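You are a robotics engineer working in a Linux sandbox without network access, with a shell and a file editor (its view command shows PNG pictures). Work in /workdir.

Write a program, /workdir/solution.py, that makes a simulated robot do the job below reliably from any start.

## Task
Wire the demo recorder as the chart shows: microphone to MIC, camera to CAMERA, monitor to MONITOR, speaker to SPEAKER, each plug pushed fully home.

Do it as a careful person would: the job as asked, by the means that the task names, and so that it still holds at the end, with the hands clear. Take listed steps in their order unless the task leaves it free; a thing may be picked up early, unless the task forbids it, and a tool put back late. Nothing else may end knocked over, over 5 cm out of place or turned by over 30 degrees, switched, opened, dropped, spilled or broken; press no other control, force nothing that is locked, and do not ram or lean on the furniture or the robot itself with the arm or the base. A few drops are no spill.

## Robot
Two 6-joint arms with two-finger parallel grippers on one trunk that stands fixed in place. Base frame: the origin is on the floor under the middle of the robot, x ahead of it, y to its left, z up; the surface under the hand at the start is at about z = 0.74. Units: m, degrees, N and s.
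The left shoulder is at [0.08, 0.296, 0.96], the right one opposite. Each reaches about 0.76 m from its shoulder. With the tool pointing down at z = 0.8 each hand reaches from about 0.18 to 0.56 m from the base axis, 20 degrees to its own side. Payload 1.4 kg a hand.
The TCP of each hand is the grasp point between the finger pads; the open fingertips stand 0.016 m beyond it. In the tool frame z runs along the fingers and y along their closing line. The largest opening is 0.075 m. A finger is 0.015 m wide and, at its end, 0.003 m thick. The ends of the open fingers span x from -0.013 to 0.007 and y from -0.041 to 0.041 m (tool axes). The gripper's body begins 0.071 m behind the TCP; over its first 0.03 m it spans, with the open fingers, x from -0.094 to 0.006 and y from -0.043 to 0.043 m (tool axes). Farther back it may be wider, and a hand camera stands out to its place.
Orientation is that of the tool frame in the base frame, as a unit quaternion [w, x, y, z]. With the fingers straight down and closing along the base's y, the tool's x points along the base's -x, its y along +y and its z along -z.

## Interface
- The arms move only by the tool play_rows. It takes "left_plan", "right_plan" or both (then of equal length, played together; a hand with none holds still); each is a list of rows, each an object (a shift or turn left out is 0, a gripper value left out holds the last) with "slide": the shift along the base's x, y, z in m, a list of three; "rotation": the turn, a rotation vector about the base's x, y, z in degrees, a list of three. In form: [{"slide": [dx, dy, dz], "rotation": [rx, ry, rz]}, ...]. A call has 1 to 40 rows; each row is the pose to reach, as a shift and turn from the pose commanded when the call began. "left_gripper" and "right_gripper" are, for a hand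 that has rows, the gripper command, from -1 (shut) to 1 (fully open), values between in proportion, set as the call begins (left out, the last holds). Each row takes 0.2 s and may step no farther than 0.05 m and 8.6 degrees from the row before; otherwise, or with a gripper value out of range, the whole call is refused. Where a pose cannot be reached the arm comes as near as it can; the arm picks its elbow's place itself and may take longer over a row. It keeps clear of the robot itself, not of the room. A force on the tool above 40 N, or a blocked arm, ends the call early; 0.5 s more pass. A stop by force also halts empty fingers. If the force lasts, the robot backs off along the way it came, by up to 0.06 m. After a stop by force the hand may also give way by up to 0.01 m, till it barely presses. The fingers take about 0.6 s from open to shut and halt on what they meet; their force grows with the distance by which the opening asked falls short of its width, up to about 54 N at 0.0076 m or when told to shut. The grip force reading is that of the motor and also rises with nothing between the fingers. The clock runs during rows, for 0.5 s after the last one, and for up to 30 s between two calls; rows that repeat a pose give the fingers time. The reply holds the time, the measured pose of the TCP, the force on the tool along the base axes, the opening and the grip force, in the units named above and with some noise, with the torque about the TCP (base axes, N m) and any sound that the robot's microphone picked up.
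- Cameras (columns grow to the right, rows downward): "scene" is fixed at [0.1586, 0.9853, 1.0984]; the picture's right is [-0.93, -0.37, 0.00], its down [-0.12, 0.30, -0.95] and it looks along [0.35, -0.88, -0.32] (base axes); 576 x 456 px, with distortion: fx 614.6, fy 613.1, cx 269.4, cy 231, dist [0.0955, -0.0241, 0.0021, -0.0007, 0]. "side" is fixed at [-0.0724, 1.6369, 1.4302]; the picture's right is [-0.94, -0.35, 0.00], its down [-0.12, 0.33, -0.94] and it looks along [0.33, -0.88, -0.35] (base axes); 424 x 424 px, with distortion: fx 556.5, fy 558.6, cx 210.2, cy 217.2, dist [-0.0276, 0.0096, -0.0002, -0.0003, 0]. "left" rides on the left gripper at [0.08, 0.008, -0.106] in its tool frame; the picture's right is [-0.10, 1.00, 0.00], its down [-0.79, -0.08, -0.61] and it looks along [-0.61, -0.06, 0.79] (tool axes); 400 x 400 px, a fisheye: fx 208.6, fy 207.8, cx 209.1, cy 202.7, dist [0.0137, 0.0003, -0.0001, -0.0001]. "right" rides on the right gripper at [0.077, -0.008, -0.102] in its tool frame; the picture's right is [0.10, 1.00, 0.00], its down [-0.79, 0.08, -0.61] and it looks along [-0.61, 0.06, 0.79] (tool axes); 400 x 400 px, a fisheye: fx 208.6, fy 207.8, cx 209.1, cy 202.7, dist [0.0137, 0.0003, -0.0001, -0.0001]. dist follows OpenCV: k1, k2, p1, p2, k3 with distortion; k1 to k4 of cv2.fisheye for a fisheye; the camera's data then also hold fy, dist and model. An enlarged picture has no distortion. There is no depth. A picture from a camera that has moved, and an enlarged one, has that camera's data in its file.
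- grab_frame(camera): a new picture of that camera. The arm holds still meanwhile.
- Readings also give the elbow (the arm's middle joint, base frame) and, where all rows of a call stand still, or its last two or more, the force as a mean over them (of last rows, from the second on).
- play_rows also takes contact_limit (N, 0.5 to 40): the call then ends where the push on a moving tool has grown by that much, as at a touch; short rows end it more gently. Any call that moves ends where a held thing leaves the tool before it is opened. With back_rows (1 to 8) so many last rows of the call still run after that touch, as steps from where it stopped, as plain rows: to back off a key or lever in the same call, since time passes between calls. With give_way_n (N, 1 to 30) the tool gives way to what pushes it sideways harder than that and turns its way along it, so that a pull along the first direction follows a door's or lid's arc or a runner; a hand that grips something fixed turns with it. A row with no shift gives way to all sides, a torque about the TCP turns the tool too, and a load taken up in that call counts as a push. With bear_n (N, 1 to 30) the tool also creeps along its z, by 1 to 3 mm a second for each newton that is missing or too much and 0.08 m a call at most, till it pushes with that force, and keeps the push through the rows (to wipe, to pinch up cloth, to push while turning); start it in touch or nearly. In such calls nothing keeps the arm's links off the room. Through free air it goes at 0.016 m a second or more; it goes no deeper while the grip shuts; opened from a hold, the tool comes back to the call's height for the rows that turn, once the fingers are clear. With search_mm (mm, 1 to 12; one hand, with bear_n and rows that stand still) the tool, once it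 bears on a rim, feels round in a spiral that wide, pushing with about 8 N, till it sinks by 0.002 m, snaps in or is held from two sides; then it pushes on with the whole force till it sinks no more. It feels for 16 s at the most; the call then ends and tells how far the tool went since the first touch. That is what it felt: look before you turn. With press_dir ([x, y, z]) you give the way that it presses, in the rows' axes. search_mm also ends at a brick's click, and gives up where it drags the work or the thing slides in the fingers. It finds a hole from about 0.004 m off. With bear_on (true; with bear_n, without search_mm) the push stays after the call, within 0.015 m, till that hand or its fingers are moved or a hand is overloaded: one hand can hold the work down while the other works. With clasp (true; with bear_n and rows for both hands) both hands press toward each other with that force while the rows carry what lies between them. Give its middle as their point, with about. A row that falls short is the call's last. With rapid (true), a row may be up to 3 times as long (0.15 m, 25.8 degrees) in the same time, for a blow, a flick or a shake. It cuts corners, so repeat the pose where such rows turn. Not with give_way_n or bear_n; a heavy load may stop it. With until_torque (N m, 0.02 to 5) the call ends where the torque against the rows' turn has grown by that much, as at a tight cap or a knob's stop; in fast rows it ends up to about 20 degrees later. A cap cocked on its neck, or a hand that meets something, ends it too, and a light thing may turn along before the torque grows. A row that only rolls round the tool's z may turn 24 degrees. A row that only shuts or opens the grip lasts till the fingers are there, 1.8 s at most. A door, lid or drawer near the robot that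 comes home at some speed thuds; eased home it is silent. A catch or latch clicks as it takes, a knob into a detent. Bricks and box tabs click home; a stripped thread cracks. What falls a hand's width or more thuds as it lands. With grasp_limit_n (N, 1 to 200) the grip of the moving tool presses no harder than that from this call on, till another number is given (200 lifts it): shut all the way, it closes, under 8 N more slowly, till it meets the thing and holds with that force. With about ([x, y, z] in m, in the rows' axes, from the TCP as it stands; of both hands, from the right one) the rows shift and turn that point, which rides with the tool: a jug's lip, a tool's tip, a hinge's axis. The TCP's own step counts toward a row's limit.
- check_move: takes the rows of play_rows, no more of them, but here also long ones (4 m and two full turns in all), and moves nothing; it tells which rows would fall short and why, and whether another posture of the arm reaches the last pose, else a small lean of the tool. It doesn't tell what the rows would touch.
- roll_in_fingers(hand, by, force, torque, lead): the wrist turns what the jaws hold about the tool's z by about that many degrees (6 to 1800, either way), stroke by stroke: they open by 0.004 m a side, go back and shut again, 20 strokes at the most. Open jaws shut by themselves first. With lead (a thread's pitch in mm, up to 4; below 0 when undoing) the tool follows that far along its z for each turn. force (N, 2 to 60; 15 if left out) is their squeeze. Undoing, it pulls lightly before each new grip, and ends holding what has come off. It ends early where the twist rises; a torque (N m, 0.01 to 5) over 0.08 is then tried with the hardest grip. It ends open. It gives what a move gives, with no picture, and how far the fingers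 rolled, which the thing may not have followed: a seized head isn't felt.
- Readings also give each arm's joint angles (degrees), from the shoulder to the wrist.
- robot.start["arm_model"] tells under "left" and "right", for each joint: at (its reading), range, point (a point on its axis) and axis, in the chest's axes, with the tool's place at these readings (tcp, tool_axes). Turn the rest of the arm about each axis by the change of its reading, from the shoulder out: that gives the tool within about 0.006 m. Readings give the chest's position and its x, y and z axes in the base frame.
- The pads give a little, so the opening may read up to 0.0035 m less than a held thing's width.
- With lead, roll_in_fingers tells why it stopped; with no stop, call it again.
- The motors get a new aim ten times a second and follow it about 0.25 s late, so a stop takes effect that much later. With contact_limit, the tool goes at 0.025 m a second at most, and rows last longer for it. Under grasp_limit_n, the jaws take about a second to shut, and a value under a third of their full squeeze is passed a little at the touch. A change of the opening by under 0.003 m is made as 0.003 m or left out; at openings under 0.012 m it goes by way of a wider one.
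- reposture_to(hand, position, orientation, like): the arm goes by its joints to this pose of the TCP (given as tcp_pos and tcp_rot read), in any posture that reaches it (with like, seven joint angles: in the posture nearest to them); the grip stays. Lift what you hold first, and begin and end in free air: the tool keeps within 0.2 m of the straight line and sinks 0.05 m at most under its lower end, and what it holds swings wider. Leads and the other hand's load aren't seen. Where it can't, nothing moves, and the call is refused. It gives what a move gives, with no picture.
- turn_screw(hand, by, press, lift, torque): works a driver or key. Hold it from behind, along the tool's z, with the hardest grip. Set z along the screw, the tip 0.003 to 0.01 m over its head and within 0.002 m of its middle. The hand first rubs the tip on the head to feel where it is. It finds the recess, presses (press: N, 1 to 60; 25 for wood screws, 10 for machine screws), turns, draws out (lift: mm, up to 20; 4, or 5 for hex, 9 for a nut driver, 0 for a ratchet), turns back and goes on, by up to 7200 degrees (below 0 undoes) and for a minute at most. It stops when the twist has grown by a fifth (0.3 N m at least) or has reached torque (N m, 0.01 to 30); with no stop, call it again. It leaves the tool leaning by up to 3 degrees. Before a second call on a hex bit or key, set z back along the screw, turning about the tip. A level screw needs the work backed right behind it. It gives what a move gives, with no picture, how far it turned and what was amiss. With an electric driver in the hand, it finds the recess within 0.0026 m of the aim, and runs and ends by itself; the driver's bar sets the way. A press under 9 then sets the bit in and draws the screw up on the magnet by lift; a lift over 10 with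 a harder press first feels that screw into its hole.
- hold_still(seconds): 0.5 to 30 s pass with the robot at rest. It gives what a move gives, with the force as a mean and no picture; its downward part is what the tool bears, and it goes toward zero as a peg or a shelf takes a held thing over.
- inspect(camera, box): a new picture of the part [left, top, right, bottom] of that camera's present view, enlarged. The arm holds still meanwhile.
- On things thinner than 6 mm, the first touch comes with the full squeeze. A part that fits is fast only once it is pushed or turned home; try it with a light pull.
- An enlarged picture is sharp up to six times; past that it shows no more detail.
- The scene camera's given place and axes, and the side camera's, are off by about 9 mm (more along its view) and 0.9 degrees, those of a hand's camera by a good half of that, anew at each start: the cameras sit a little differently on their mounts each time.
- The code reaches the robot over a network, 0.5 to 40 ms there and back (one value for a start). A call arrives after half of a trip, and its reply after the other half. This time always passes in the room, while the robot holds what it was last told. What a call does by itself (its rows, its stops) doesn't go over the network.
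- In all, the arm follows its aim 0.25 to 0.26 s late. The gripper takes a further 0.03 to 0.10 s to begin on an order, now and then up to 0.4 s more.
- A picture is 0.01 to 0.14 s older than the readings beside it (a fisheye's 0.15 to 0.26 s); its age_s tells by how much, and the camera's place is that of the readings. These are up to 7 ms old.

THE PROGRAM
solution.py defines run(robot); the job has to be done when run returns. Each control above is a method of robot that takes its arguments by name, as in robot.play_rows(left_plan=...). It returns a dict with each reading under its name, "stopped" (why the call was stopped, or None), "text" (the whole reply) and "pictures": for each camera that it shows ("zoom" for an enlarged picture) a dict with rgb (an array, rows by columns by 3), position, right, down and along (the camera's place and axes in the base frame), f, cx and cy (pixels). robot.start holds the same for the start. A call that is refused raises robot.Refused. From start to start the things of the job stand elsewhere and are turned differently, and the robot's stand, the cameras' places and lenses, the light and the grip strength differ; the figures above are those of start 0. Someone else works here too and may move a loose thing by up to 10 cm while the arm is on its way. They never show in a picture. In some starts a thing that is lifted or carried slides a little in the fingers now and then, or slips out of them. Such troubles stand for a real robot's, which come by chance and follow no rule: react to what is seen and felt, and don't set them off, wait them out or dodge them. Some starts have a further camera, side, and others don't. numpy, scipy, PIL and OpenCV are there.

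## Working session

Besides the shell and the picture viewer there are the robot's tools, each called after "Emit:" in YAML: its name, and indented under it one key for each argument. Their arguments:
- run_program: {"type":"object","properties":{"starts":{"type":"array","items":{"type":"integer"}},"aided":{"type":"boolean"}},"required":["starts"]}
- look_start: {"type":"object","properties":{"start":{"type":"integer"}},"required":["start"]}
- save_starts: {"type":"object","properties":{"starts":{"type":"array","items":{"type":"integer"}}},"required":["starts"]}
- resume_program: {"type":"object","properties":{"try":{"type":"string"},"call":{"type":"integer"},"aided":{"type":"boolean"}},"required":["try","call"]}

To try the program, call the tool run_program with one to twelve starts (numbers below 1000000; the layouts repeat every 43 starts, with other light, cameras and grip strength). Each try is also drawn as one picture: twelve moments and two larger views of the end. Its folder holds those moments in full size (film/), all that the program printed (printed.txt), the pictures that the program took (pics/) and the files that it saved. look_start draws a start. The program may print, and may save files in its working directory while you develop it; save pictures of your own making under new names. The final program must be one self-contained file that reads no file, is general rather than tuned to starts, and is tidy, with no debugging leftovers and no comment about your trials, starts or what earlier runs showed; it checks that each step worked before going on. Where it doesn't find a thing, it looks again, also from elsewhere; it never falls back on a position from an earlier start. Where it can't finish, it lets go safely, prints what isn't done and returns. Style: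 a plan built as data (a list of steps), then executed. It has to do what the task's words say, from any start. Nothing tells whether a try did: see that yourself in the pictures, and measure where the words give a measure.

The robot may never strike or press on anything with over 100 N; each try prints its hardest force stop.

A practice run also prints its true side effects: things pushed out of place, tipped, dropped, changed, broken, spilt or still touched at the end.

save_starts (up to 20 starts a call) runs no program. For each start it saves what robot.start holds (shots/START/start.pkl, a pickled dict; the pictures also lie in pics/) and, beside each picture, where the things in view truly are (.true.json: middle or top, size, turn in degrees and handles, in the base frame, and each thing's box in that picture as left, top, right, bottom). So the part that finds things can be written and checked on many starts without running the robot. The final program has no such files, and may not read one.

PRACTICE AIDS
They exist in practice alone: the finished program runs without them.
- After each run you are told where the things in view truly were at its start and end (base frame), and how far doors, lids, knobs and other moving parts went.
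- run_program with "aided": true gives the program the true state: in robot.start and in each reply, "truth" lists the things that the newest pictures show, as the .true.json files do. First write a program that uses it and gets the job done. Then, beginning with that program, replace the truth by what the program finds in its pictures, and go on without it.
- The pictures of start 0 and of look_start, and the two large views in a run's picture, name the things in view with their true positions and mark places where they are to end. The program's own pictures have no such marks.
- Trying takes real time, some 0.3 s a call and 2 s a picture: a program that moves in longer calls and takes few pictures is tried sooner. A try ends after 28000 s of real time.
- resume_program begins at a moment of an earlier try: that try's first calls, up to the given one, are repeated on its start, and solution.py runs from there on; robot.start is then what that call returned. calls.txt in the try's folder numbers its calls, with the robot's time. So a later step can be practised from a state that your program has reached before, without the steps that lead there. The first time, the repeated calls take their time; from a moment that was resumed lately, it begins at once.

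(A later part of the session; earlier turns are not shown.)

```bash
cd /workdir && cat src/d_plugs.py && cat src/z_run.py
```

```text
# ---------------------------------------------------------------- the plugs and how they are seen

# A plug's frame sits in the middle of its body, x toward the pin. Sections are (width, height).
# A pin that has sunk deeper than `entry` is in its socket, not on the rim.
Lead = namedtuple("Lead", "colour body pin pin_length entry")
RED = Lead("red", (0.0147, 0.0147), (0.0063, 0.0063), 0.030, 0.0028)
GREY = Lead("grey", (0.021, 0.012), (0.014, 0.0045), 0.009, 0.0011)
BLACK = Lead("black", (0.021, 0.012), (0.014, 0.0045), 0.009, 0.0011)
GREEN = Lead("green", (0.012, 0.012), (0.0035, 0.0035), 0.014, 0.0018)
BODY_END, RELIEF_END = 0.016, -0.026
EDGE_KERNEL = np.float32([[1, 2, 3, 4, 5, 0, -5, -4, -3, -2, -1]]) / 15


def ring(x, width, height):
    """Points round a cross-section: a circle, or a rectangle with rounded corners."""
    angle = np.arange(24) * 15 * DEG + 7.5 * DEG
    round_part = np.c_[np.cos(angle), np.sin(angle)]
    radius = width / 2 if width == height else 0.0016
    return np.c_[np.full(24, x), np.sign(round_part) * (np.array([width, height]) / 2 - radius) + radius * round_part]


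def plug_solids(lead):
    """Body, strain relief and pin, as convex solids."""
    tip, blunt = BODY_END + lead.pin_length, np.array(lead.pin) - 0.4 * lead.pin[1]
    edge = 0.0003 if lead.body[0] == lead.body[1] else 0.0011
    return (np.vstack([ring(end * (BODY_END - inset), *(np.array(lead.body) - 2 * (edge - inset)))
                       for end in (1, -1) for inset in (0, edge)]),
            np.vstack([ring(RELIEF_END, 0.0055, 0.0055), ring(-BODY_END, 0.008, 0.008)]),
            np.vstack([ring(BODY_END, *lead.pin), ring(tip - 0.3 * lead.pin[1], *lead.pin), ring(tip, *blunt)]))


def ramp(values, low, high):
    return np.float32(np.clip((values - low) / (high - low), 0, 1))


def tones_of(view):
    return np.log(cv2.GaussianBlur(view.rgb, (0, 0), 1.0 if view.model is None else 0.5) + 10)


def likeness(view, lead, hidden):
    """Per pixel, from 0 to 1: how much it looks like this lead's plastic, and how little like the bench."""
    tones = tones_of(view)
    free = tones[~hidden & (view.rgb.sum(2) > 150)][::7]
    warmth = np.where(abs(free[:, 0] - free[:, 1] - 0.12) < 0.22, free[:, 0] - free[:, 2], -1)
    wood = np.median(free[warmth >= np.percentile(warmth, 75) - 0.08], axis=0)
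    red, green, blue = (tones - wood).transpose(2, 0, 1)
    neutral = ramp(blue - red, 0.06, 0.26)
    plain = ramp(abs(red - green), 0.5, 0.3)
    plastic = {"red": ramp(red - green + 0.7 * np.maximum(blue - green, 0), 0.12, 0.42),
               "green": ramp(green - red, 0.15, 0.45),
               "grey": neutral * plain * ramp(green, -0.95, -0.7),
               "black": ramp(red, -0.55, -1.0) * plain}[lead.colour]
    return plastic, np.max([plastic, neutral, ramp(red, -0.55, -0.9)], axis=0)


def outline(view, solids, plug, hidden):
    """Points of the plug (in its frame) on its silhouette, their outward normals in the picture, and their solids."""
    shapes = [np.float32(view.project(apply(plug, solid))) for solid in solids]
    hulls = [cv2.convexHull(shape, returnPoints=False)[:, 0] for shape in shapes]
    spacing = 0.0012 * view.focal[0] / np.linalg.norm(view.local(plug[:3, 3]))
    found = []
    for part, (solid, shape, hull) in enumerate(zip(solids, shapes, hulls)):
        closed = np.r_[hull, hull[0]]
        run = np.r_[0, np.cumsum(np.linalg.norm(np.diff(shape[closed], axis=0), axis=1))]
        for place in np.arange(spacing / 2, run[-1], spacing):
            edge = np.searchsorted(run, place) - 1
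            share = (place - run[edge]) / (run[edge + 1] - run[edge])
            first, second = closed[edge:edge + 2]
            pixel = shape[first] + share * (shape[second] - shape[first])
            normal = unit((shape[second] - shape[first])[::-1] * (1, -1))
            normal *= np.sign(normal @ (pixel - shape.mean(0)))
            beyond = pixel + 0.7 * spacing * normal
            if not (0 <= beyond.min() and (beyond < view.size - 1).all()) or hidden[int(beyond[1]), int(beyond[0])]:
                continue
            if all(cv2.pointPolygonTest(shapes[other][hulls[other]], beyond.tolist(), False) < 0
                   for other in range(len(solids)) if other != part):
                found.append((solid[first] + share * (solid[second] - solid[first]), normal, part))
    return [np.array(column) for column in zip(*found)] if len(found) > 8 else None


def fit_plug(view, lead, guess, spread, hidden, reaches=(0.005, 0.003, 0.0015, 0.001)):
    """Fits a plug's silhouette to a picture: its pose, and the share of the silhouette that was found there."""
    images, solids = (*likeness(view, lead, hidden), tones_of(view)), plug_solids(lead)
    step = 0.0002 * view.focal[0] / np.linalg.norm(view.local(guess[:3, 3]))
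    state, agreed, prior = np.zeros(7), 0, np.diag(np.r_[spread, step] ** 2)
    for reach in reaches:
        edge = outline(view, solids, guess @ pose(state[:3], state[3:6]), hidden)
        if edge is None:
            return guess, 0
        points, normals, parts = edge

        def pixels(trial):
            return view.project(apply(guess @ pose(trial[:3], trial[3:6]), points)) + trial[6] * normals

        offsets = np.arange(-int(reach / 0.0002) - 5, int(reach / 0.0002) + 6) * step
        lines = np.float32(pixels(state)[:, None] + offsets[:, None] * normals[:, None])
        profiles = [cv2.remap(image, lines[..., 0], lines[..., 1], cv2.INTER_LINEAR, borderMode=cv2.BORDER_REPLICATE)
                    for image in images]
        plastic, foreign, tones = (cv2.filter2D(profile, -1, EDGE_KERNEL)[:, 5:-5] for profile in profiles)
        contrast = np.abs(tones).max(2)
        drops = 0.65 * np.where(parts[:, None] == 2, foreign, plastic) + 0.55 * contrast / (contrast + 0.15)
        if lead in (RED, GREEN):
            # An edge with the same vivid colour beyond it is only that of a shadow.
            drops *= 1 - 0.9 * profiles[0][:, 10:]
        offsets = offsets[5:-5]
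        best = (drops * (1 - 0.3 * (offsets / offsets[-1]) ** 2)).argmax(1)
        near = np.maximum(drops, 0) ** 2 * (abs(offsets - offsets[best][:, None]) < 2.5 * step) + 1e-9
        seen = pixels(state) + (near @ offsets / near.sum(1))[:, None] * normals
        weight = ramp(drops.max(1), 0.12, 0.5) * np.where(parts == 2, 0.6, 1)

        def errors(trial):
            return ((pixels(trial) - seen) * normals).sum(1) / (1.5 * step)

        state = fit(lambda trial: errors(trial) * weight, np.zeros(7), prior, state, 2.0, 4)[0]
        agreed = np.mean(((abs(errors(state)) < 2.2) * (weight > 0.25))[parts < 2]) if (parts < 2).any() else 0
    return guess @ pose(state[:3], state[3:6]), agreed


def resting(lead, x, y, heading, pitch=0, roll=0):
    """The pose of a plug that touches the bench in this attitude."""
    plug = grip_pose(x, y, 0, heading, pitch, roll)
    return pose((0, 0, -apply(plug, np.vstack(plug_solids(lead)))[:, 2].min())) @ plug


def fit_lying(view, lead, guess, spread, hidden, dips=()):
    """Fits a plug on the bench. A flat one may stand on its narrow side, and a bent cable may dip a plug's nose."""
    place = *guess[:2, 3], heading_of(guess)
    best = fit_plug(view, lead, resting(lead, *place), spread, hidden)
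    if best[1] > (0.93 if dips else 0.85):
        return best
    loose = np.maximum(spread, (0, 0, 0.0015, 8 * DEG, 5 * DEG, 0))
    fits = [fit_plug(view, lead, resting(lead, *place, -dip), loose, hidden) for dip in dips]
    # Seen from behind, the top face alone looks like a dipped plug that lies farther on.
    fits = [(plug, agreed - 25 * max(0, (inverse(guess) @ plug)[0, 3])) for plug, agreed in fits if plug[2, 0] < -0.07]
    if lead.body[0] != lead.body[1]:
        fits.append(fit_plug(view, lead, resting(lead, *place, 0, 90), spread[[0, 2, 1, 3, 5, 4]], hidden))
    return max([best] + [other for other in fits if other[1] > 0.25 + 0.77 * best[1]], key=lambda result: result[1])


def plastic_on(view, lead, hidden, frame, xs, ys):
    """Map of this lead's plastic on a patch of a frame's xy plane, in steps of 1 mm; one half where it is hidden."""
    x, y = np.mgrid[slice(*xs, 0.001), slice(*ys, 0.001)]
    points = apply(frame, np.dstack([x, y, 0 * x]))
    shown = view.sees(points) & (view.sample(points, np.float32(hidden)) == 0)
    return np.where(shown, view.sample(points, likeness(view, lead, hidden)[0]), 0.5)


def streaks(mask):
    """Those blots of a map that are long enough to be pieces of a lead."""
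    _, labels, stats, _ = cv2.connectedComponentsWithStats(np.uint8(mask))
    return mask & (stats[:, 2:4].max(1) > 45)[labels]


def spot_plugs(view, lead, hidden):
    """Likely poses of this lead's plugs on the bench, with their scores, best first."""
    step, half = 0.001, 30
    x, y = np.mgrid[-0.22:0.22:step, -0.22:0.22:step]
    plane = np.dstack([x + view.frame[0, 3], y + view.frame[1, 3], np.full_like(x, lead.body[1] / 2)])
    steep = unit(view.frame[:3, 3] - plane)[..., 2] > 0.5
    shown = np.float32(view.sees(plane) & steep & (view.sample(plane, np.float32(hidden)) == 0))
    plastic, foreign = (view.sample(plane, image) * shown for image in likeness(view, lead, hidden))
    foreign = np.maximum(0.4 * (1 - shown), 0.5 * (foreign + plastic))
    offsets = np.dstack(np.mgrid[-half:half + 1, -half:half + 1] * step)
    scores = []
    for heading in range(0, 360, 10):
        ahead, aside = (offsets @ level(0, 0, 0, heading)[:2, :2]).transpose(2, 0, 1)
        aside = abs(aside) - lead.body[0] / 2
        body = (abs(ahead) < BODY_END) & (aside < 0)
        relief = (ahead < -BODY_END) & (ahead > RELIEF_END - 0.003) & (aside < 0.003 - lead.body[0] / 2)
        around = (abs(ahead) < 0.027) & (aside < 0.009) & (aside > 0.003)
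        around |= (abs(abs(ahead) - 0.023) < 0.004) & (aside > 0.006 - lead.body[0] / 2) & (aside < 0.003) & (ahead < 0)
        around |= (abs(ahead - (0.028 if lead is GREY else 0.023)) < 0.004) & (aside < 0.003)
        scores.append(cv2.filter2D(plastic, -1, np.float32(0.85 * body / body.sum() + 0.15 * relief / relief.sum()))
                      - cv2.filter2D(foreign, -1, np.float32(around / around.sum())))
    on_top = (plane[..., 0] > BENCH_EDGE + 0.003) & (abs(plane[..., 1]) < BENCH_SIDE - 0.003)
    best, turn, found = np.max(scores, axis=0) * on_top, np.argmax(scores, axis=0), []
    while best.max() > 0.4 and len(found) < 4:
        at = np.unravel_index(best.argmax(), best.shape)
        found.append((best[at], level(*plane[at], 10 * turn[at])))
        best[np.linalg.norm(plane - plane[at], axis=2) < 0.04] = 0
    return found


def run(robot):
    job, troubles = Wiring(robot), {}
    for step in PLAN + PLAN:
        if step not in job.done:
            try:
                job.connect(step)
            except Trouble as trouble:
                troubles[step] = trouble
    for name in job.ready:
        job.park(job.arms[name])
    for step in PLAN:
        if step not in job.done:
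            print(f"Not done: {step.lead.colour} plug in {step.socket}: {troubles[step]}")
```

```bash
cd /workdir && sed -n 1,300p src/e_job.py
```

```text
# ---------------------------------------------------------------- the job

# One plug to put in: the hand, the lead and the socket. A plug that can't be taken from behind as it lies is first
# laid down at `stage` (x, y, heading). The first plug of a lead draws that along the line `track` (x), so that the
# second plug comes to lie there. A `neighbour` is a lead that still lies loose beside it, and may be in the way.
Step = namedtuple("Step", "hand lead socket stage track neighbour", defaults=(None, None))
PLAN = [Step("left", RED, "MIC", (-0.135, 0.22, -50), -0.12, GREY),
        Step("left", RED, "microphone", (-0.11, 0.24, 30)),
        Step("left", GREY, "CAMERA", (-0.135, 0.32, -50), -0.14),
        Step("left", GREY, "camera", (-0.14, 0.2, 20)),
        Step("right", BLACK, "MONITOR", (-0.135, -0.2, 50), -0.12, GREEN),
        Step("right", BLACK, "monitor", (-0.11, -0.21, -30)),
        Step("right", GREEN, "SPEAKER", (-0.135, -0.26, 50), -0.12),
        Step("right", GREEN, "speaker", (-0.115, -0.25, -30))]

# How far a plug may be from where it is thought to be: along, across and up; roll, pitch and heading.
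ON_BENCH = np.array((0.005, 0.005, 0.0005, DEG, DEG, 10 * DEG))
IN_FINGERS = (0.002, 0.0003, 0.0012, DEG, 4 * DEG, 0.7 * DEG)
IN_SOCKET = (0.004, 0.0005, 0.0005, DEG, DEG, DEG)
PINCH = 0.007
BEHIND = (0, 0.001 - PINCH)
DROOP = np.array([0, 0, 0.0007])
AHEAD, ACROSS = np.array([1.0, 0, 0]), np.array([0, 1.0, 1])
FORCES = (4, 7, 11, 15, 18, 20, 25, 29, 31, 31, 31)
STEADY_FORCE = 20
BENDING = np.array([0.00029, 0, 0.00019])
ROCKING = np.array([(0, 0, 0), (0, 0, -3), (0, 0, -4), (0, 0, 0), (0, 0, 3), (0, 0, 0), (0, 2, -1), (0, 2.5, 0),
                    (0, 0, 0), (0, -2, -1), (0, -2.5, 0), (0, 0, 0)])


def socket_pose(name):
    return level(0, SOCKETS[name][0] / 1000, SOCKET_HEIGHT, 0)


def tip_of(lead):
    return pose((BODY_END + lead.pin_length, 0, 0))


def raised(grip, height):
    return pose((0, 0, height)) @ grip


def on_bench(grip, opening):
    """The same pose at the height where the fingertips touch the bench."""
    ends = corners((-0.0055, 0.0065), (-opening / 2, opening / 2), (0.0155,))
    return raised(grip, -apply(grip @ TOOL_IN_GRIP, ends)[:, 2].min())


def is_home(plug, snapped):
    """A plug is home if it snapped and stayed, or if its body is flush with the panel."""
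    return plug is not None and -plug[0, 3] - BODY_END < (0.005 if snapped else 0.0005)


def among_devices(plug):
    """Whether a plug's cable leads straight in between the devices."""
    x, y, _ = apply(plug, (-0.1, 0, 0))
    return x > 0 and max(abs(y), abs(plug[1, 3])) < 0.28 and abs(heading_of(plug)) > 150


class Wiring:
    """The state of the job, and the skills that its steps are made of."""

    def __init__(self, robot):
        self.readings, self.obstacles = dict(robot.start), list(FIXTURES)
        self.arms = {name: Arm(robot, self.readings, name, self.obstacles) for name in ("left", "right")}
        self.robot, self.row, self.ready, self.tipping = robot, None, set(), 1
        self.last_seen, self.done, self.lodged, self.lifts, self.cramped = {}, [], set(), Counter(), False

    # -- getting the bearings

    def find_devices(self, arm):
        """Looks at the panels from a safe distance until their lettering is recognised."""
        views = [View(picture) for name, picture in self.readings["pictures"].items() if name != "side"]
        for attempt in range(9):
            rows = [self.row] if self.row is not None and attempt < 3 else guess_rows(views)
            if not rows:
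                x, y = ((0.3, 0.27), (0.34, 0.15), (0.24, 0.42))[attempt % 3]
                with suppress(Trouble):
                    arm.go(raised(arm.grip, 1.05 - arm.tool_read[2, 3]),
                           inverse(arm.row) @ grip_pose(x, arm.side * y, 1.05, 0, -20))
                views = [View(self.robot.grab_frame(camera=name)["pictures"][name]) for name in ("scene", *self.arms)]
                continue
            row = rows[attempt // 3 % len(rows)]
            for each in self.arms.values():
                if each.name not in self.ready:
                    each.row = row
                if each is not arm:
                    self.park(each)
            with suppress(Trouble):
                arm.travel(grip_pose(-0.13, arm.side * (0.13, 0.03, 0.22)[attempt % 3], 0.17, 0, 4))
            view = arm.look()
            for turn in (0, 6, -6, 12, -12):
                arm.row = row @ level(0, 0, 0, turn)
                if arm.register(view, 0.08, 8):
                    self.row = arm.tool_read @ GRIP_IN_TOOL @ inverse(arm.grip)
                    return
            view.frame = view.read
            views.append(view)
        raise Trouble("the devices were not found")

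    def calibrate(self, arm):
        """Teaches the arm where its camera and its fingertips truly are."""
        self.find_devices(arm)
        side, tips, sights = arm.side, False, 0
        for x, y, z, heading, pitch in ((-0.1, 0.05, 0.12, 0, 0), (-0.11, 0.2, 0.08, 0, -32), (-0.1, 0.26, 0.12, 0, 0),
                                        (-0.12, 0.3, 0.08, -40, 0), (-0.12, 0.1, 0.08, 45, 0),
                                        (-0.09, 0.1, 0.07, 0, -32), (-0.09, 0.17, 0.05, 0, 0)):
            try:
                arm.travel(grip_pose(x, side * y, z, side * heading, pitch))
            except Trouble:
                continue
            sights += arm.register(arm.look(), 0.03)
            tips = tips or pitch < 0 and arm.calibrate_fingertips()
        if sights < 3 or not tips:
            raise Trouble(f"the {arm.name} arm could not get its bearings")
        self.ready.add(arm.name)

    # -- finding a plug

    def masked(self, arm, view, margin=0.002):
        """Mask of what the hand, the devices and the seated plugs cover in a picture."""
        boxes = [np.array(box) + (-0.003, 0.003) for box in self.obstacles]
        parts = [corners(xs, ys, zs) for xs, span, zs in boxes
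                 for cuts in [np.linspace(*span, 1 + int(np.ptp(span) / 0.08 + 1))] for ys in zip(cuts, cuts[1:])]
        return arm.hidden(view, margin) | view.cover(parts)

    def look_down(self, arm, x, y, height):
        """Brings the camera over a place on the bench, as nearly as the arm can."""
        for back, heading, pitch in [(back, heading, pitch) for back in (-0.02, 0.03, -0.07, 0.08, 0.13)
                                     for heading in (0, 35 * arm.side) for pitch in (-32, -17)]:
            grip = level(x, y, height, heading) @ grip_pose(-back, 0, 0, 0, pitch)
            if arm.reach(grip, spare=0.005) is not None and arm.clearance(grip, FULL_OPENING) > 0.025:
                return arm.travel(grip, opening=FULL_OPENING)
        raise Trouble("no view of that place")

    def survey(self, arm, lead, place, height):
        """Looks down on a place: likely poses of this lead's plugs round it."""
        try:
            self.look_down(arm, *place, height)
        except Trouble:
            return []
        view = arm.look()
        arm.register(view)
        return [guess for _, guess in spot_plugs(view, lead, self.masked(arm, view))]

    def identify(self, arm, lead, guess):
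        """The exact pose of a plug that lies about there, or None if there is none."""
        view = arm.zoom(guess[:3, 3], 0.05)
        hidden, fits = self.masked(arm, view), []
        for flip in (0, 180):
            plug, agreed = fit_lying(view, lead, guess @ level(0, 0, 0, flip), ON_BENCH, hidden)
            behind = level(*plug[:2, 3], plug[2, 3] - 0.002, heading_of(plug))
            cable = plastic_on(view, lead, hidden, behind, (-0.043, -0.031), (-0.007, 0.008))
            fits.append((agreed + 0.4 * cable.max(1).mean(), agreed, plug))
        _, agreed, plug = max(fits, key=lambda one: one[0])
        return plug if agreed > 0.6 else None

    def find_plug(self, arm, lead, first, usual):
        """A loose plug of the lead: the one that was last seen or, of an untouched lead, the one toward the robot."""
        side, spare = arm.side, None
        expected = self.last_seen.get(lead, np.array((-0.25, usual[1]) if first else usual))
        elsewhere = np.array([(-0.1, 0.27), (-0.08, 0.47), (-0.1, 0.1), (0.08, 0.42), (-0.1, -0.05)]) * (1, side)
        for count, place in enumerate([self.last_seen.get(lead, usual), usual, *elsewhere]):
            guesses = self.survey(arm, lead, place, 0.1 if count < 2 else 0.14)
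            for guess in sorted(guesses, key=lambda one: np.linalg.norm(one[:2, 3] - expected)):
                if np.linalg.norm(guess[:2, 3] - place) > 0.07:
                    place = guess[:2, 3]
                    guess = min(self.survey(arm, lead, place, 0.1), default=guess,
                                key=lambda one: np.linalg.norm(one[:2, 3] - place))
                plug = self.identify(arm, lead, guess)
                if plug is not None and (not first or plug[0, 3] < 0.03 or abs(heading_of(plug)) > 90):
                    self.last_seen[lead] = plug[:2, 3]
                    return plug
                spare = spare if plug is None else plug
        if spare is None:
            raise Trouble(f"no loose {lead.colour} plug was found")
        return spare

    def in_the_way(self, arm, step, plug):
        """Whether the neighbouring lead lies where the fingers will close on this plug, or where it is to be laid."""
        view = arm.look()
        hidden, half = self.masked(arm, view), step.lead.body[0] / 2 + 0.011
        near = [plastic_on(view, step.neighbour, hidden, level(*plug[:3, 3], heading_of(plug)), xs, (-width, width))
                for xs, width in (((-0.02, BODY_END - 0.002), half), ((-0.055, -0.02), 0.01))]
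        return (sum((patch > 0.6).sum() for patch in near) > 25
                or any(score > 0.6 and abs(other[1, 3]) < abs(step.stage[1]) + 0.06
                       for score, other in spot_plugs(view, step.neighbour, hidden)))

    def crossed(self, arm, step):
        """Whether the two leads touch, while the neighbour's near plug is free to be lifted."""
        self.look_down(arm, 0.055, 0.41 * arm.side, 0.22)
        arm.locate()
        patch = level(0, 0.42 * arm.side, 0.003, 0), (-0.16, 0.3), (-0.16, 0.16)
        views = [arm.zoom((x, 0.42 * arm.side, 0), 0.14) for x in (-0.03, 0.19)]
        own, other = (np.max([plastic_on(view, lead, self.masked(arm, view), *patch) for view in views], axis=0) > 0.6
                      for lead in (step.lead, step.neighbour))
        other = streaks(other)
        apart = cv2.distanceTransform(np.uint8(~other), cv2.DIST_L2, 3)
        contacts = np.argwhere(streaks(own & (apart > 2.5)) & (apart < 8))
        return len(contacts) > 20 and np.linalg.norm(contacts - np.argwhere(other)[0], axis=1).min() > 50

    # -- taking and laying down

    def choose_grasp(self, arm, lead, plug, ways, pitches, rolls, skews):
        """The least awkward free and reachable pose of the grip on a lying plug, or None.

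        A way to take it is the grip's heading on the plug and its place along that.
        """
        options, stubborn = itertools.product(ways, pitches, rolls, skews), 14 if lead.body[0] > 0.02 else 45
        for (flip, along), pitch, roll, skew in sorted(options, key=lambda one: (
                1500 * max(0, one[0][1]) + 2.5 * abs(one[2]) + abs(one[3]) + 2.5 * max(0, abs(one[3]) - stubborn))):
            x, y, _ = apply(plug, (along, 0, 0))
            grip = on_bench(grip_pose(x, y, 0, heading_of(plug) + flip + skew, pitch, roll), self.span(lead))
            if (all(arm.clearance(raised(grip, height), self.span(lead)) > 0.004 for height in (0, 0.04, 0.07))
                    and all(arm.reach(raised(grip, height), spare=0.006) is not None for height in (0, 0.07))):
                return grip
        return None

    def any_grasp(self, arm, lead, plug):
        """A pose of the grip in which a plug can at least be moved, from its front if that can be done."""
        grip = self.choose_grasp(arm, lead, plug, ((180, 0), BEHIND, (180, 0.01)), (-24, -32, -12, 0, 12, 22, -45),
                                 (0, 12, -12), (0, 7, -7, 14, -14, 21, -21, 32, -32, 45, -45))
        if grip is None:
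            raise Trouble(f"the {lead.colour} plug is out of reach")
        return raised(grip, 0.0065 * self.cramped)

    @staticmethod
    def span(lead):
        return lead.body[0] + 0.016

    @staticmethod
    def holds(arm, lead):
        return abs(arm.opening + 0.0014 - lead.body[0]) < 0.0016

    def take(self, arm, lead, plug, grip):
        """Picks a plug up from the bench; its pose in the grip, if it was taken from behind."""
        held = inverse(grip) @ level(*grip[:2, 3], lead.body[1] / 2, heading_of(grip)) @ pose((PINCH, 0, 0))
        skew, self.cramped = abs(plug[:2, 0] @ grip[:2, 1]), False
        arm.travel(raised(grip, 0.03), opening=self.span(lead) + 0.03 * max(0, skew - 0.36))
        arm.locate()
        view = arm.zoom(plug[:3, 3], 0.04)
        seen, agreed = fit_lying(view, lead, plug, 0.4 * ON_BENCH, arm.hidden(view, 0.001), (8, 16, 24))
        if agreed < 0.35:
            raise Trouble("the plug is no longer there")
        if agreed > 0.6:
            pitch, heading = np.arcsin(seen[2, 0]) / DEG, heading_of(plug)
            grip = (resting(lead, *seen[:2, 3], heading, pitch * (pitch < -5))
                    @ inverse(resting(lead, *plug[:2, 3], heading)) @ grip)
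        arm.go(raised(grip, 0.012), raised(grip, -0.002), stride=0.01, touching=True)
        if gap(arm.grip, grip)[2] > 0.003:
            raise Cramped("something lies under the fingers")
        arm.set_opening(0)
        if arm.opening > lead.body[0] + 0.0015 + 0.03 * skew * (skew > 0.4):
            raise Cramped("the fingers closed on more than the plug")
        arm.go(raised(grip, 0.035))
        if arm.opening < lead.body[1] - 0.003:
            raise Trouble("the fingers did not get the plug")
        return held

    def tip_over(self, arm, lead, grip):
        """Rolls a flat plug that stands between the open fingers onto a broad face, each time to the other side."""
        self.tipping, touch = -self.tipping, (arm.opening - lead.body[1]) / 2
        arc = ((0, 0.013), (touch, 0.014), (touch + 0.011, 0.018), (touch + 0.024, 0.019))
        for way in (self.tipping, -self.tipping):
            path = arm.route([pose(way * aside * grip[:3, 1]) @ raised(grip, up) for aside, up in arc], 0.004, 0.003)
            if path is not None:
                return arm.drive(path)

    def lay_down(self, arm, lead):
        """Lowers the hand to the bench where it is, lets go, sees that the plug lies flat, and rises."""
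        grip, upright = on_bench(arm.grip, self.span(lead)), 0.009 < arm.opening < lead.body[0] - 0.006
        arm.go(raised(grip, 0.012), raised(grip, 0.001), stride=0.015, touching=True)
        arm.set_opening(self.span(lead) + 0.008)
        self.last_seen[lead] = grip[:2, 3]
        if upright:
            self.tip_over(arm, lead, grip)
        arm.go(raised(arm.grip, 0.06))

    def lay_at(self, arm, lead, ways):
        """Carries the held plug along the first of these ways (lists of poses) that is free, and lays it down."""
        for *vias, end in ways:
            end = on_bench(end, self.span(lead))
            if (all(arm.reach(raised(end, height), spare=0.007) is not None for height in (0, 0.03))
                    and arm.clearance(end, self.span(lead) + 0.008) > 0.008):
                path = arm.route(vias + [raised(end, 0.03)])
                if path is not None:
                    arm.drive(path)
                    return self.lay_down(arm, lead)
        raise Trouble("there is no room to lay the plug down")

    def turn_round(self, arm, step, plug):
        """Lays a plug where and so that it can be taken from behind."""
        grip = self.any_grasp(arm, step.lead, plug)
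        flip = 180 * (plug[:2, 0] @ grip[:2, 0] < 0)
        heading, pitch, roll = arm.numbers(grip)[3:]
        side, (*stop, wanted) = arm.side, step.stage
        via = stop if step.track is None else (-0.14, side * max(side * plug[1, 3], side * stop[1] + 0.1))
        ahead = arm.azimuth(stop)
```

```bash
cd /workdir && sed -n 300,600p src/e_job.py
```

```text
        ahead = arm.azimuth(stop)
        self.take(arm, step.lead, plug, grip)
        self.lay_at(arm, step.lead, ([grip_pose(*via, 0.05, (heading + end) / 2, min(pitch, -20)),
                                      grip_pose(*stop, 0, end, pitch, roll)]
                                     for end in np.linspace(ahead + wrap(wanted + flip - ahead), ahead, 26)))

    def lay_aside(self, arm, lead, clear_of):
        """Lifts a whole lead off the bench by its near plug, and lays it out straight, away from a place."""
        self.lifts[lead] += 1
        plug = self.find_plug(arm, lead, True, (-0.06, clear_of[1]))
        grip = self.any_grasp(arm, lead, plug)
        lane = arm.side * (0.5 if abs(clear_of[1]) < 0.44 else 0.36)
        x, y = plug[:2, 3]
        rise = arm.side * max(arm.side * y, 0.35)
        way, lift = [], [(x + 0.05, (y + rise) / 2, 0.15)]
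        if among_devices(plug):
            lift = [(-0.1, y, 0.1), (-0.09, y, 0.33), (-0.05, rise, 0.33)]
        for place in lift + [(0.06, rise, 0.31), (0.15, lane, 0.3), (0.08, lane, 0.21), (0, lane, 0.11),
                             (-0.1, lane, 0.04)]:
            poses = (level(*place, share * arm.azimuth(place)) @ grip_pose(-0.04, 0, 0, 0, pitch)
                     for pitch in (-24, -12, 0, 12, 24, 36) for share in (0, 0.5, 1))
            way += itertools.islice((one for one in poses if arm.reach(one, spare=0.004) is not None), 1)
        self.take(arm, lead, plug, grip)
        arm.go(*way, stride=0.016)
        self.lay_down(arm, lead)

    # -- putting a plug in

    def carry(self, arm, step):
        """Brings the held plug before its socket; a first plug draws the lead after it, along the bench."""
        start, end, side = arm.grip[1, 3], socket_pose(step.socket)[1, 3], arm.side
        front = grip_pose(-0.1, end + 0.025 * side, 0.06, 0, -30)
        if step.track is not None and side * (start - end) > 0.08:
            heading = side * max(-95, side * arm.azimuth((step.track, start)) - 100)
            arm.go(grip_pose(step.track, start - 0.03 * side, 0.15, heading, -10),
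                   grip_pose(step.track, end, 0.15, -95 * side, -10),
                   grip_pose(-0.085, end, 0.1, -30 * side, -15), front)
        else:
            arm.travel(front)

    def see_hold(self, arm, lead, held, view, grip, spread):
        """The plug's pose in the grip, from a picture of it in the fingers."""
        hidden, best = arm.hidden(view, 0.0005), (held, 0)
        for pitch in (0, 10, -10, 20, -20):
            plug, agreed = fit_plug(view, lead, grip @ pose(turn=(0, pitch * DEG, 0)) @ held, spread, hidden,
                                    (0.003, 0.002, 0.001, 0.001))
            if agreed > best[1] + 0.15:
                best = inverse(grip) @ plug, agreed
            if best[1] > 0.8:
                break
        held, agreed = best
        roll, rise, turn = gap(np.eye(4), held)[3:] / DEG
        square = np.hypot(roll, turn) < 9 and -(15 if agreed > 0.8 else 9) < rise < 9 and abs(held[2, 3]) < 0.005
        if agreed < 0.5 or not square:
            raise Trouble("the plug has slid in the fingers")
        return held

    def feel(self, arm, tip):
        """The true pose of the plug's tip while the arm bends under its push."""
        for search in (0.015, 0.03, 0.009):
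            grip = arm.grip_under_load(search)
            if grip is not None:
                return grip @ tip
        raise Trouble("the panel is out of sight")

    def push(self, arm, tip, seen, places, forces):
        """Leads the plug's tip, level, from where it was seen through these places, pushing with these forces."""
        bend, path = arm.grip @ tip @ inverse(seen), [arm.joints]
        strains = [arm.strain((arm.grip @ tip)[:3, 3], force) for force in forces]
        for place in places:
            path.append(arm.joints_for(bend @ pose(place) @ inverse(tip), path[-1])[0])
        arm.follow(np.add(arm.led(path[1:]), strains))

    def touch(self, arm, lead, tip, place):
        """Brings the plug's tip straight up to a place on the panel and sets it on lightly; its pose there."""
        for distance in (0.026, 0.016, 0.006):
            arm.go(pose(place - distance * AHEAD) @ inverse(tip), stride=0.008)
            if distance < 0.02:
                arm.locate(0.007)
        if not self.holds(arm, lead):
            raise Trouble("the plug has slipped out")
        self.push(arm, tip, arm.grip @ tip, place + np.outer(np.arange(-3, 4) * 0.001, AHEAD),
                  np.outer((0, 0, 0, 0, 1, 2.5, FORCES[0]), AHEAD))
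        return self.feel(arm, tip)

    def measure_hold(self, arm, step, held):
        """Where the plug truly sits in the grip: seen against the bench, and its tip touched on the panel."""
        lead, above = step.lead, socket_pose(step.socket)[:3, 3] + (0, 0, 0.01)
        if not self.holds(arm, lead):
            raise Trouble("the plug has slipped out")
        view, grip = arm.zoom(apply(arm.grip @ held, (0.004, 0, 0)), 0.032), arm.grip
        held = self.see_hold(arm, lead, held, view, grip, IN_FINGERS)
        for _ in range(3):
            seen = self.touch(arm, lead, held @ tip_of(lead), above)[:3, 3]
            arm.relax()
            clear = 0.005 < seen[2] - SOCKET_HEIGHT < 0.02
            if clear:
                held = self.see_hold(arm, lead, held @ pose(-seen[0] * AHEAD), view, grip, (0.0003, *IN_FINGERS[1:]))
            if clear and seen[0] < 0.0045:
                return held
            above = above + (0, 0, 0.8 * (SOCKET_HEIGHT + 0.01 - seen[2]))
        raise Missed("the plug's tip did not meet the panel")

    def enter(self, arm, lead, tip, centre):
        """Feels for the socket with the plug's tip until that sinks in; its pose then."""
        share, aim = np.linspace(0, 1, 36), centre
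        spiral = np.sin(np.pi * share)[:, None] * np.c_[0 * share, np.cos(24 * share), np.sin(24 * share)]
        for radius in (0.0025, 0.003, 0.004, 0.004, 0.006, 0.009):
            seen = self.touch(arm, lead, tip, aim)
            miss = (seen[:3, 3] - centre) * ACROSS
            if seen[0, 3] < lead.entry and np.linalg.norm(miss) < radius:
                self.push(arm, tip, seen, centre + radius * spiral, np.outer([2.5] * 35 + [FORCES[0]], AHEAD))
                seen = self.feel(arm, tip)
            if seen[0, 3] > lead.entry and np.linalg.norm((seen[:3, 3] - centre) * ACROSS) < 0.006:
                return seen
            aim = aim - 0.7 * miss
            arm.relax()
        raise Missed("the plug did not find the socket")

    def press_home(self, arm, step, tip, seen):
        """Feeds the plug in with no more force than it takes, rocking it where it sticks, till it snaps home.

        The snap can come a little before the end, so the push goes on till the plug sinks no more.
        """
        centre = socket_pose(step.socket)[:3, 3] + DROOP
        level_now, held_force, stride = 0, FORCES[0], 0.003
        for _ in range(40):
            force, depth, snapped = FORCES[level_now], seen[0, 3], arm.heard_snap
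            if snapped:
                forces = np.outer([np.clip(force, 15, STEADY_FORCE)] * 2, AHEAD)
            elif force > STEADY_FORCE:
                aside = (0, 0, 2 * (level_now % 3 - 1) * (force == FORCES[-1]))
                forces = np.outer((18, force, force, force, 16), AHEAD) + aside
            else:
                forces = force * AHEAD + (ROCKING if force > 12 else ROCKING[:1])
            places = centre + (depth + stride) * AHEAD + np.outer(forces[:, 0] - held_force, BENDING)
            held_force = 0
            with suppress(Trouble):
                self.push(arm, tip, seen, places, forces)
                held_force = forces[-1, 0]
            seen = self.feel(arm, tip)
            sunk = seen[0, 3] - depth
            stride = 0.002 if arm.heard_snap else np.clip(1.3 * sunk, 0.002, 0.006)
            level_now += sunk < 0.0012 and not arm.heard_snap
            if seen[0, 3] > 0.003:
                self.lodged.add(step)
            elif force > 12 and step not in self.lodged:
                arm.relax()
                raise Missed("the plug stood on the socket's rim")
            if snapped and sunk < 0.0006 or level_now == len(FORCES) or seen[0, 3] > step.lead.pin_length + 0.005:
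                break
        arm.relax()

    def insert(self, arm, step, held):
        """Carries the held plug to its socket, finds that with its tip, pushes the plug home and lets go."""
        centre, arm.heard_snap = socket_pose(step.socket)[:3, 3] + DROOP, False
        for tries_left in (2, 1, 0):
            self.carry(arm, step)
            try:
                held = self.measure_hold(arm, step, held)
                tip = held @ tip_of(step.lead)
                self.press_home(arm, step, tip, self.enter(arm, step.lead, tip, centre))
                return self.let_go(arm, step)
            except Missed:
                if not tries_left:
                    raise
                arm.go(pose(-0.025 * AHEAD) @ arm.grip)

    def let_go(self, arm, step):
        """Leaves the plug in its socket, and sees that it is home."""
        arm.set_opening(self.span(step.lead))
        arm.go(pose((-0.02, 0, 0.05)) @ arm.grip)
        if not is_home(self.seen_in_socket(arm, step), arm.heard_snap):
            raise Trouble("the plug is not home")

    def seen_in_socket(self, arm, step):
        """The pose of the plug that sticks in the step's socket, or None."""
        lead, home, fits = step.lead, socket_pose(step.socket) @ pose((-BODY_END, 0, 0)), [(None, 0)]
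        for x, aside, z, pitch in ((-0.075, 0, 0.095, -18), (-0.06, -0.015, 0.11, -28), (-0.04, 0.015, 0.12, -32)):
            try:
                arm.travel(grip_pose(x, home[1, 3] + aside, z, 0, pitch), opening=FULL_OPENING)
            except Trouble:
                continue
            if not arm.locate(0.007):
                continue
            view = arm.zoom(apply(home, (-0.01, 0, 0)), 0.045)
            for out in np.arange(0, lead.pin_length, 0.006):
                fits.append(fit_plug(view, lead, home @ pose(-out * AHEAD), IN_SOCKET, arm.hidden(view, 0.001)))
            if max(agreed for _, agreed in fits) > 0.8:
                break
        plug, agreed = max(fits, key=lambda result: result[1])
        return plug if agreed > 0.55 else None

    def push_again(self, arm, step, plug):
        """Takes a plug that sticks in its socket and pushes it home."""
        held = pose((PINCH, 0, 0))
        grip, tip = pose(plug[:3, 3]) @ inverse(held), held @ tip_of(step.lead)
        arm.go(raised(grip, 0.03), opening=self.span(step.lead))
        for height in (0.008, 0):
            arm.locate()
            arm.go(raised(grip, height), stride=0.008)
        arm.set_opening(0)
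        if not self.holds(arm, step.lead):
            raise Trouble("the fingers did not get the plug")
        arm.heard_snap = False
        self.press_home(arm, step, tip, self.feel(arm, tip))
        self.let_go(arm, step)

    # -- the steps of the plan

    def recover(self, arm, step):
        """After a mishap: lays down what the hand holds, or leaves it in its socket, and lifts the hand."""
        arm.relax()
        holding = arm.opening > 0.003 and arm.reading("finger_force") > 20
        if holding and step not in self.lodged and not self.cramped:
            with suppress(Trouble):
                x, y, _, heading = arm.numbers(arm.grip)[:4]
                self.lay_at(arm, step.lead, ([grip_pose(np.clip(x, -0.14, limit), y, 0, heading, pitch)]
                                             for pitch in (0, -12, -24, -32)
                                             for limit in (-0.1 if abs(y) < 0.33 else x, -0.085, -0.07)))
        if arm.reading("finger_force") > 20 and arm.opening > 0.003:
            self.last_seen[step.lead] = arm.grip[:2, 3]
        arm.set_opening(max(arm.opening, self.span(step.lead)))
        with suppress(Trouble):
            arm.go(raised(arm.grip, max(0.005, 0.07 - arm.grip[2, 3])))

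    def attempt(self, arm, step):
        """One try at a step; False if it only got the plug ready."""
        plug = self.seen_in_socket(arm, step) if step in self.lodged else None
        if plug is not None:
            if not is_home(plug, False):
                self.push_again(arm, step, plug)
            return True
        self.lodged.discard(step)
        first = step.track is not None
        usual = (-0.06, 0.39 * arm.side) if first else (-0.13, 0.22 * arm.side)
        plug = self.find_plug(arm, step.lead, first, usual)
        if first and among_devices(plug) and self.lifts[step.lead] < 5:
            self.lay_aside(arm, step.lead, plug[:2, 3])
            return False
        if step.neighbour and self.lifts[step.neighbour] < 3:
            if self.in_the_way(arm, step, plug) or self.crossed(arm, step):
                self.lay_aside(arm, step.neighbour, plug[:2, 3])
                return False
            self.lifts[step.neighbour] = 3
        grip = self.choose_grasp(arm, step.lead, plug, (BEHIND,), (0, 5, -3), (0,), (0, 7, -7, 14, -14, 21, -21))
        if grip is None or plug[2, 2] < 0.5 or self.cramped or first and abs(heading_of(plug)) > 145:
            self.turn_round(arm, step, plug)
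            return False
        self.insert(arm, step, self.take(arm, step.lead, plug, grip))
        return True

    def connect(self, step):
        """Carries out one step of the plan, beginning it anew after a mishap."""
        arm, trouble = self.arms[step.hand], Trouble("the plug could not be turned round")
        if step.track is None and not any(earlier.lead is step.lead for earlier in self.done):
            raise Trouble("the lead's other plug is not in")
        if arm.name not in self.ready:
            self.calibrate(arm)
        self.cramped = False
        for _ in range(9):
            try:
                if self.attempt(arm, step):
                    y = socket_pose(step.socket)[1, 3]
                    self.obstacles.append(((-0.05, 0), (y - 0.011, y + 0.011), (0.03, 0.048)))
                    self.last_seen.pop(step.lead, None)
                    return self.done.append(step)
            except Trouble as mishap:
                trouble, self.cramped = mishap, isinstance(mishap, Cramped)
                with suppress(Trouble):
                    self.recover(arm, step)
        raise trouble

    def park(self, arm):
        """Swings an arm to its side, high over the bench and clear of the devices."""
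        to_row = inverse(arm.row)
        if arm.side * arm.tool_read[1, 3] > 0.38 and arm.tool_read[2, 3] > BENCH_HEIGHT + 0.17:
            return
        for x, y, z in ((0.28, 0.45, 0.95), (0.2, 0.42, 1.05), (0.26, 0.3, 1.05)):
            with suppress(Trouble):
                return arm.travel(to_row @ grip_pose(x, arm.side * y, z, 20 * arm.side, -32), opening=FULL_OPENING)
```

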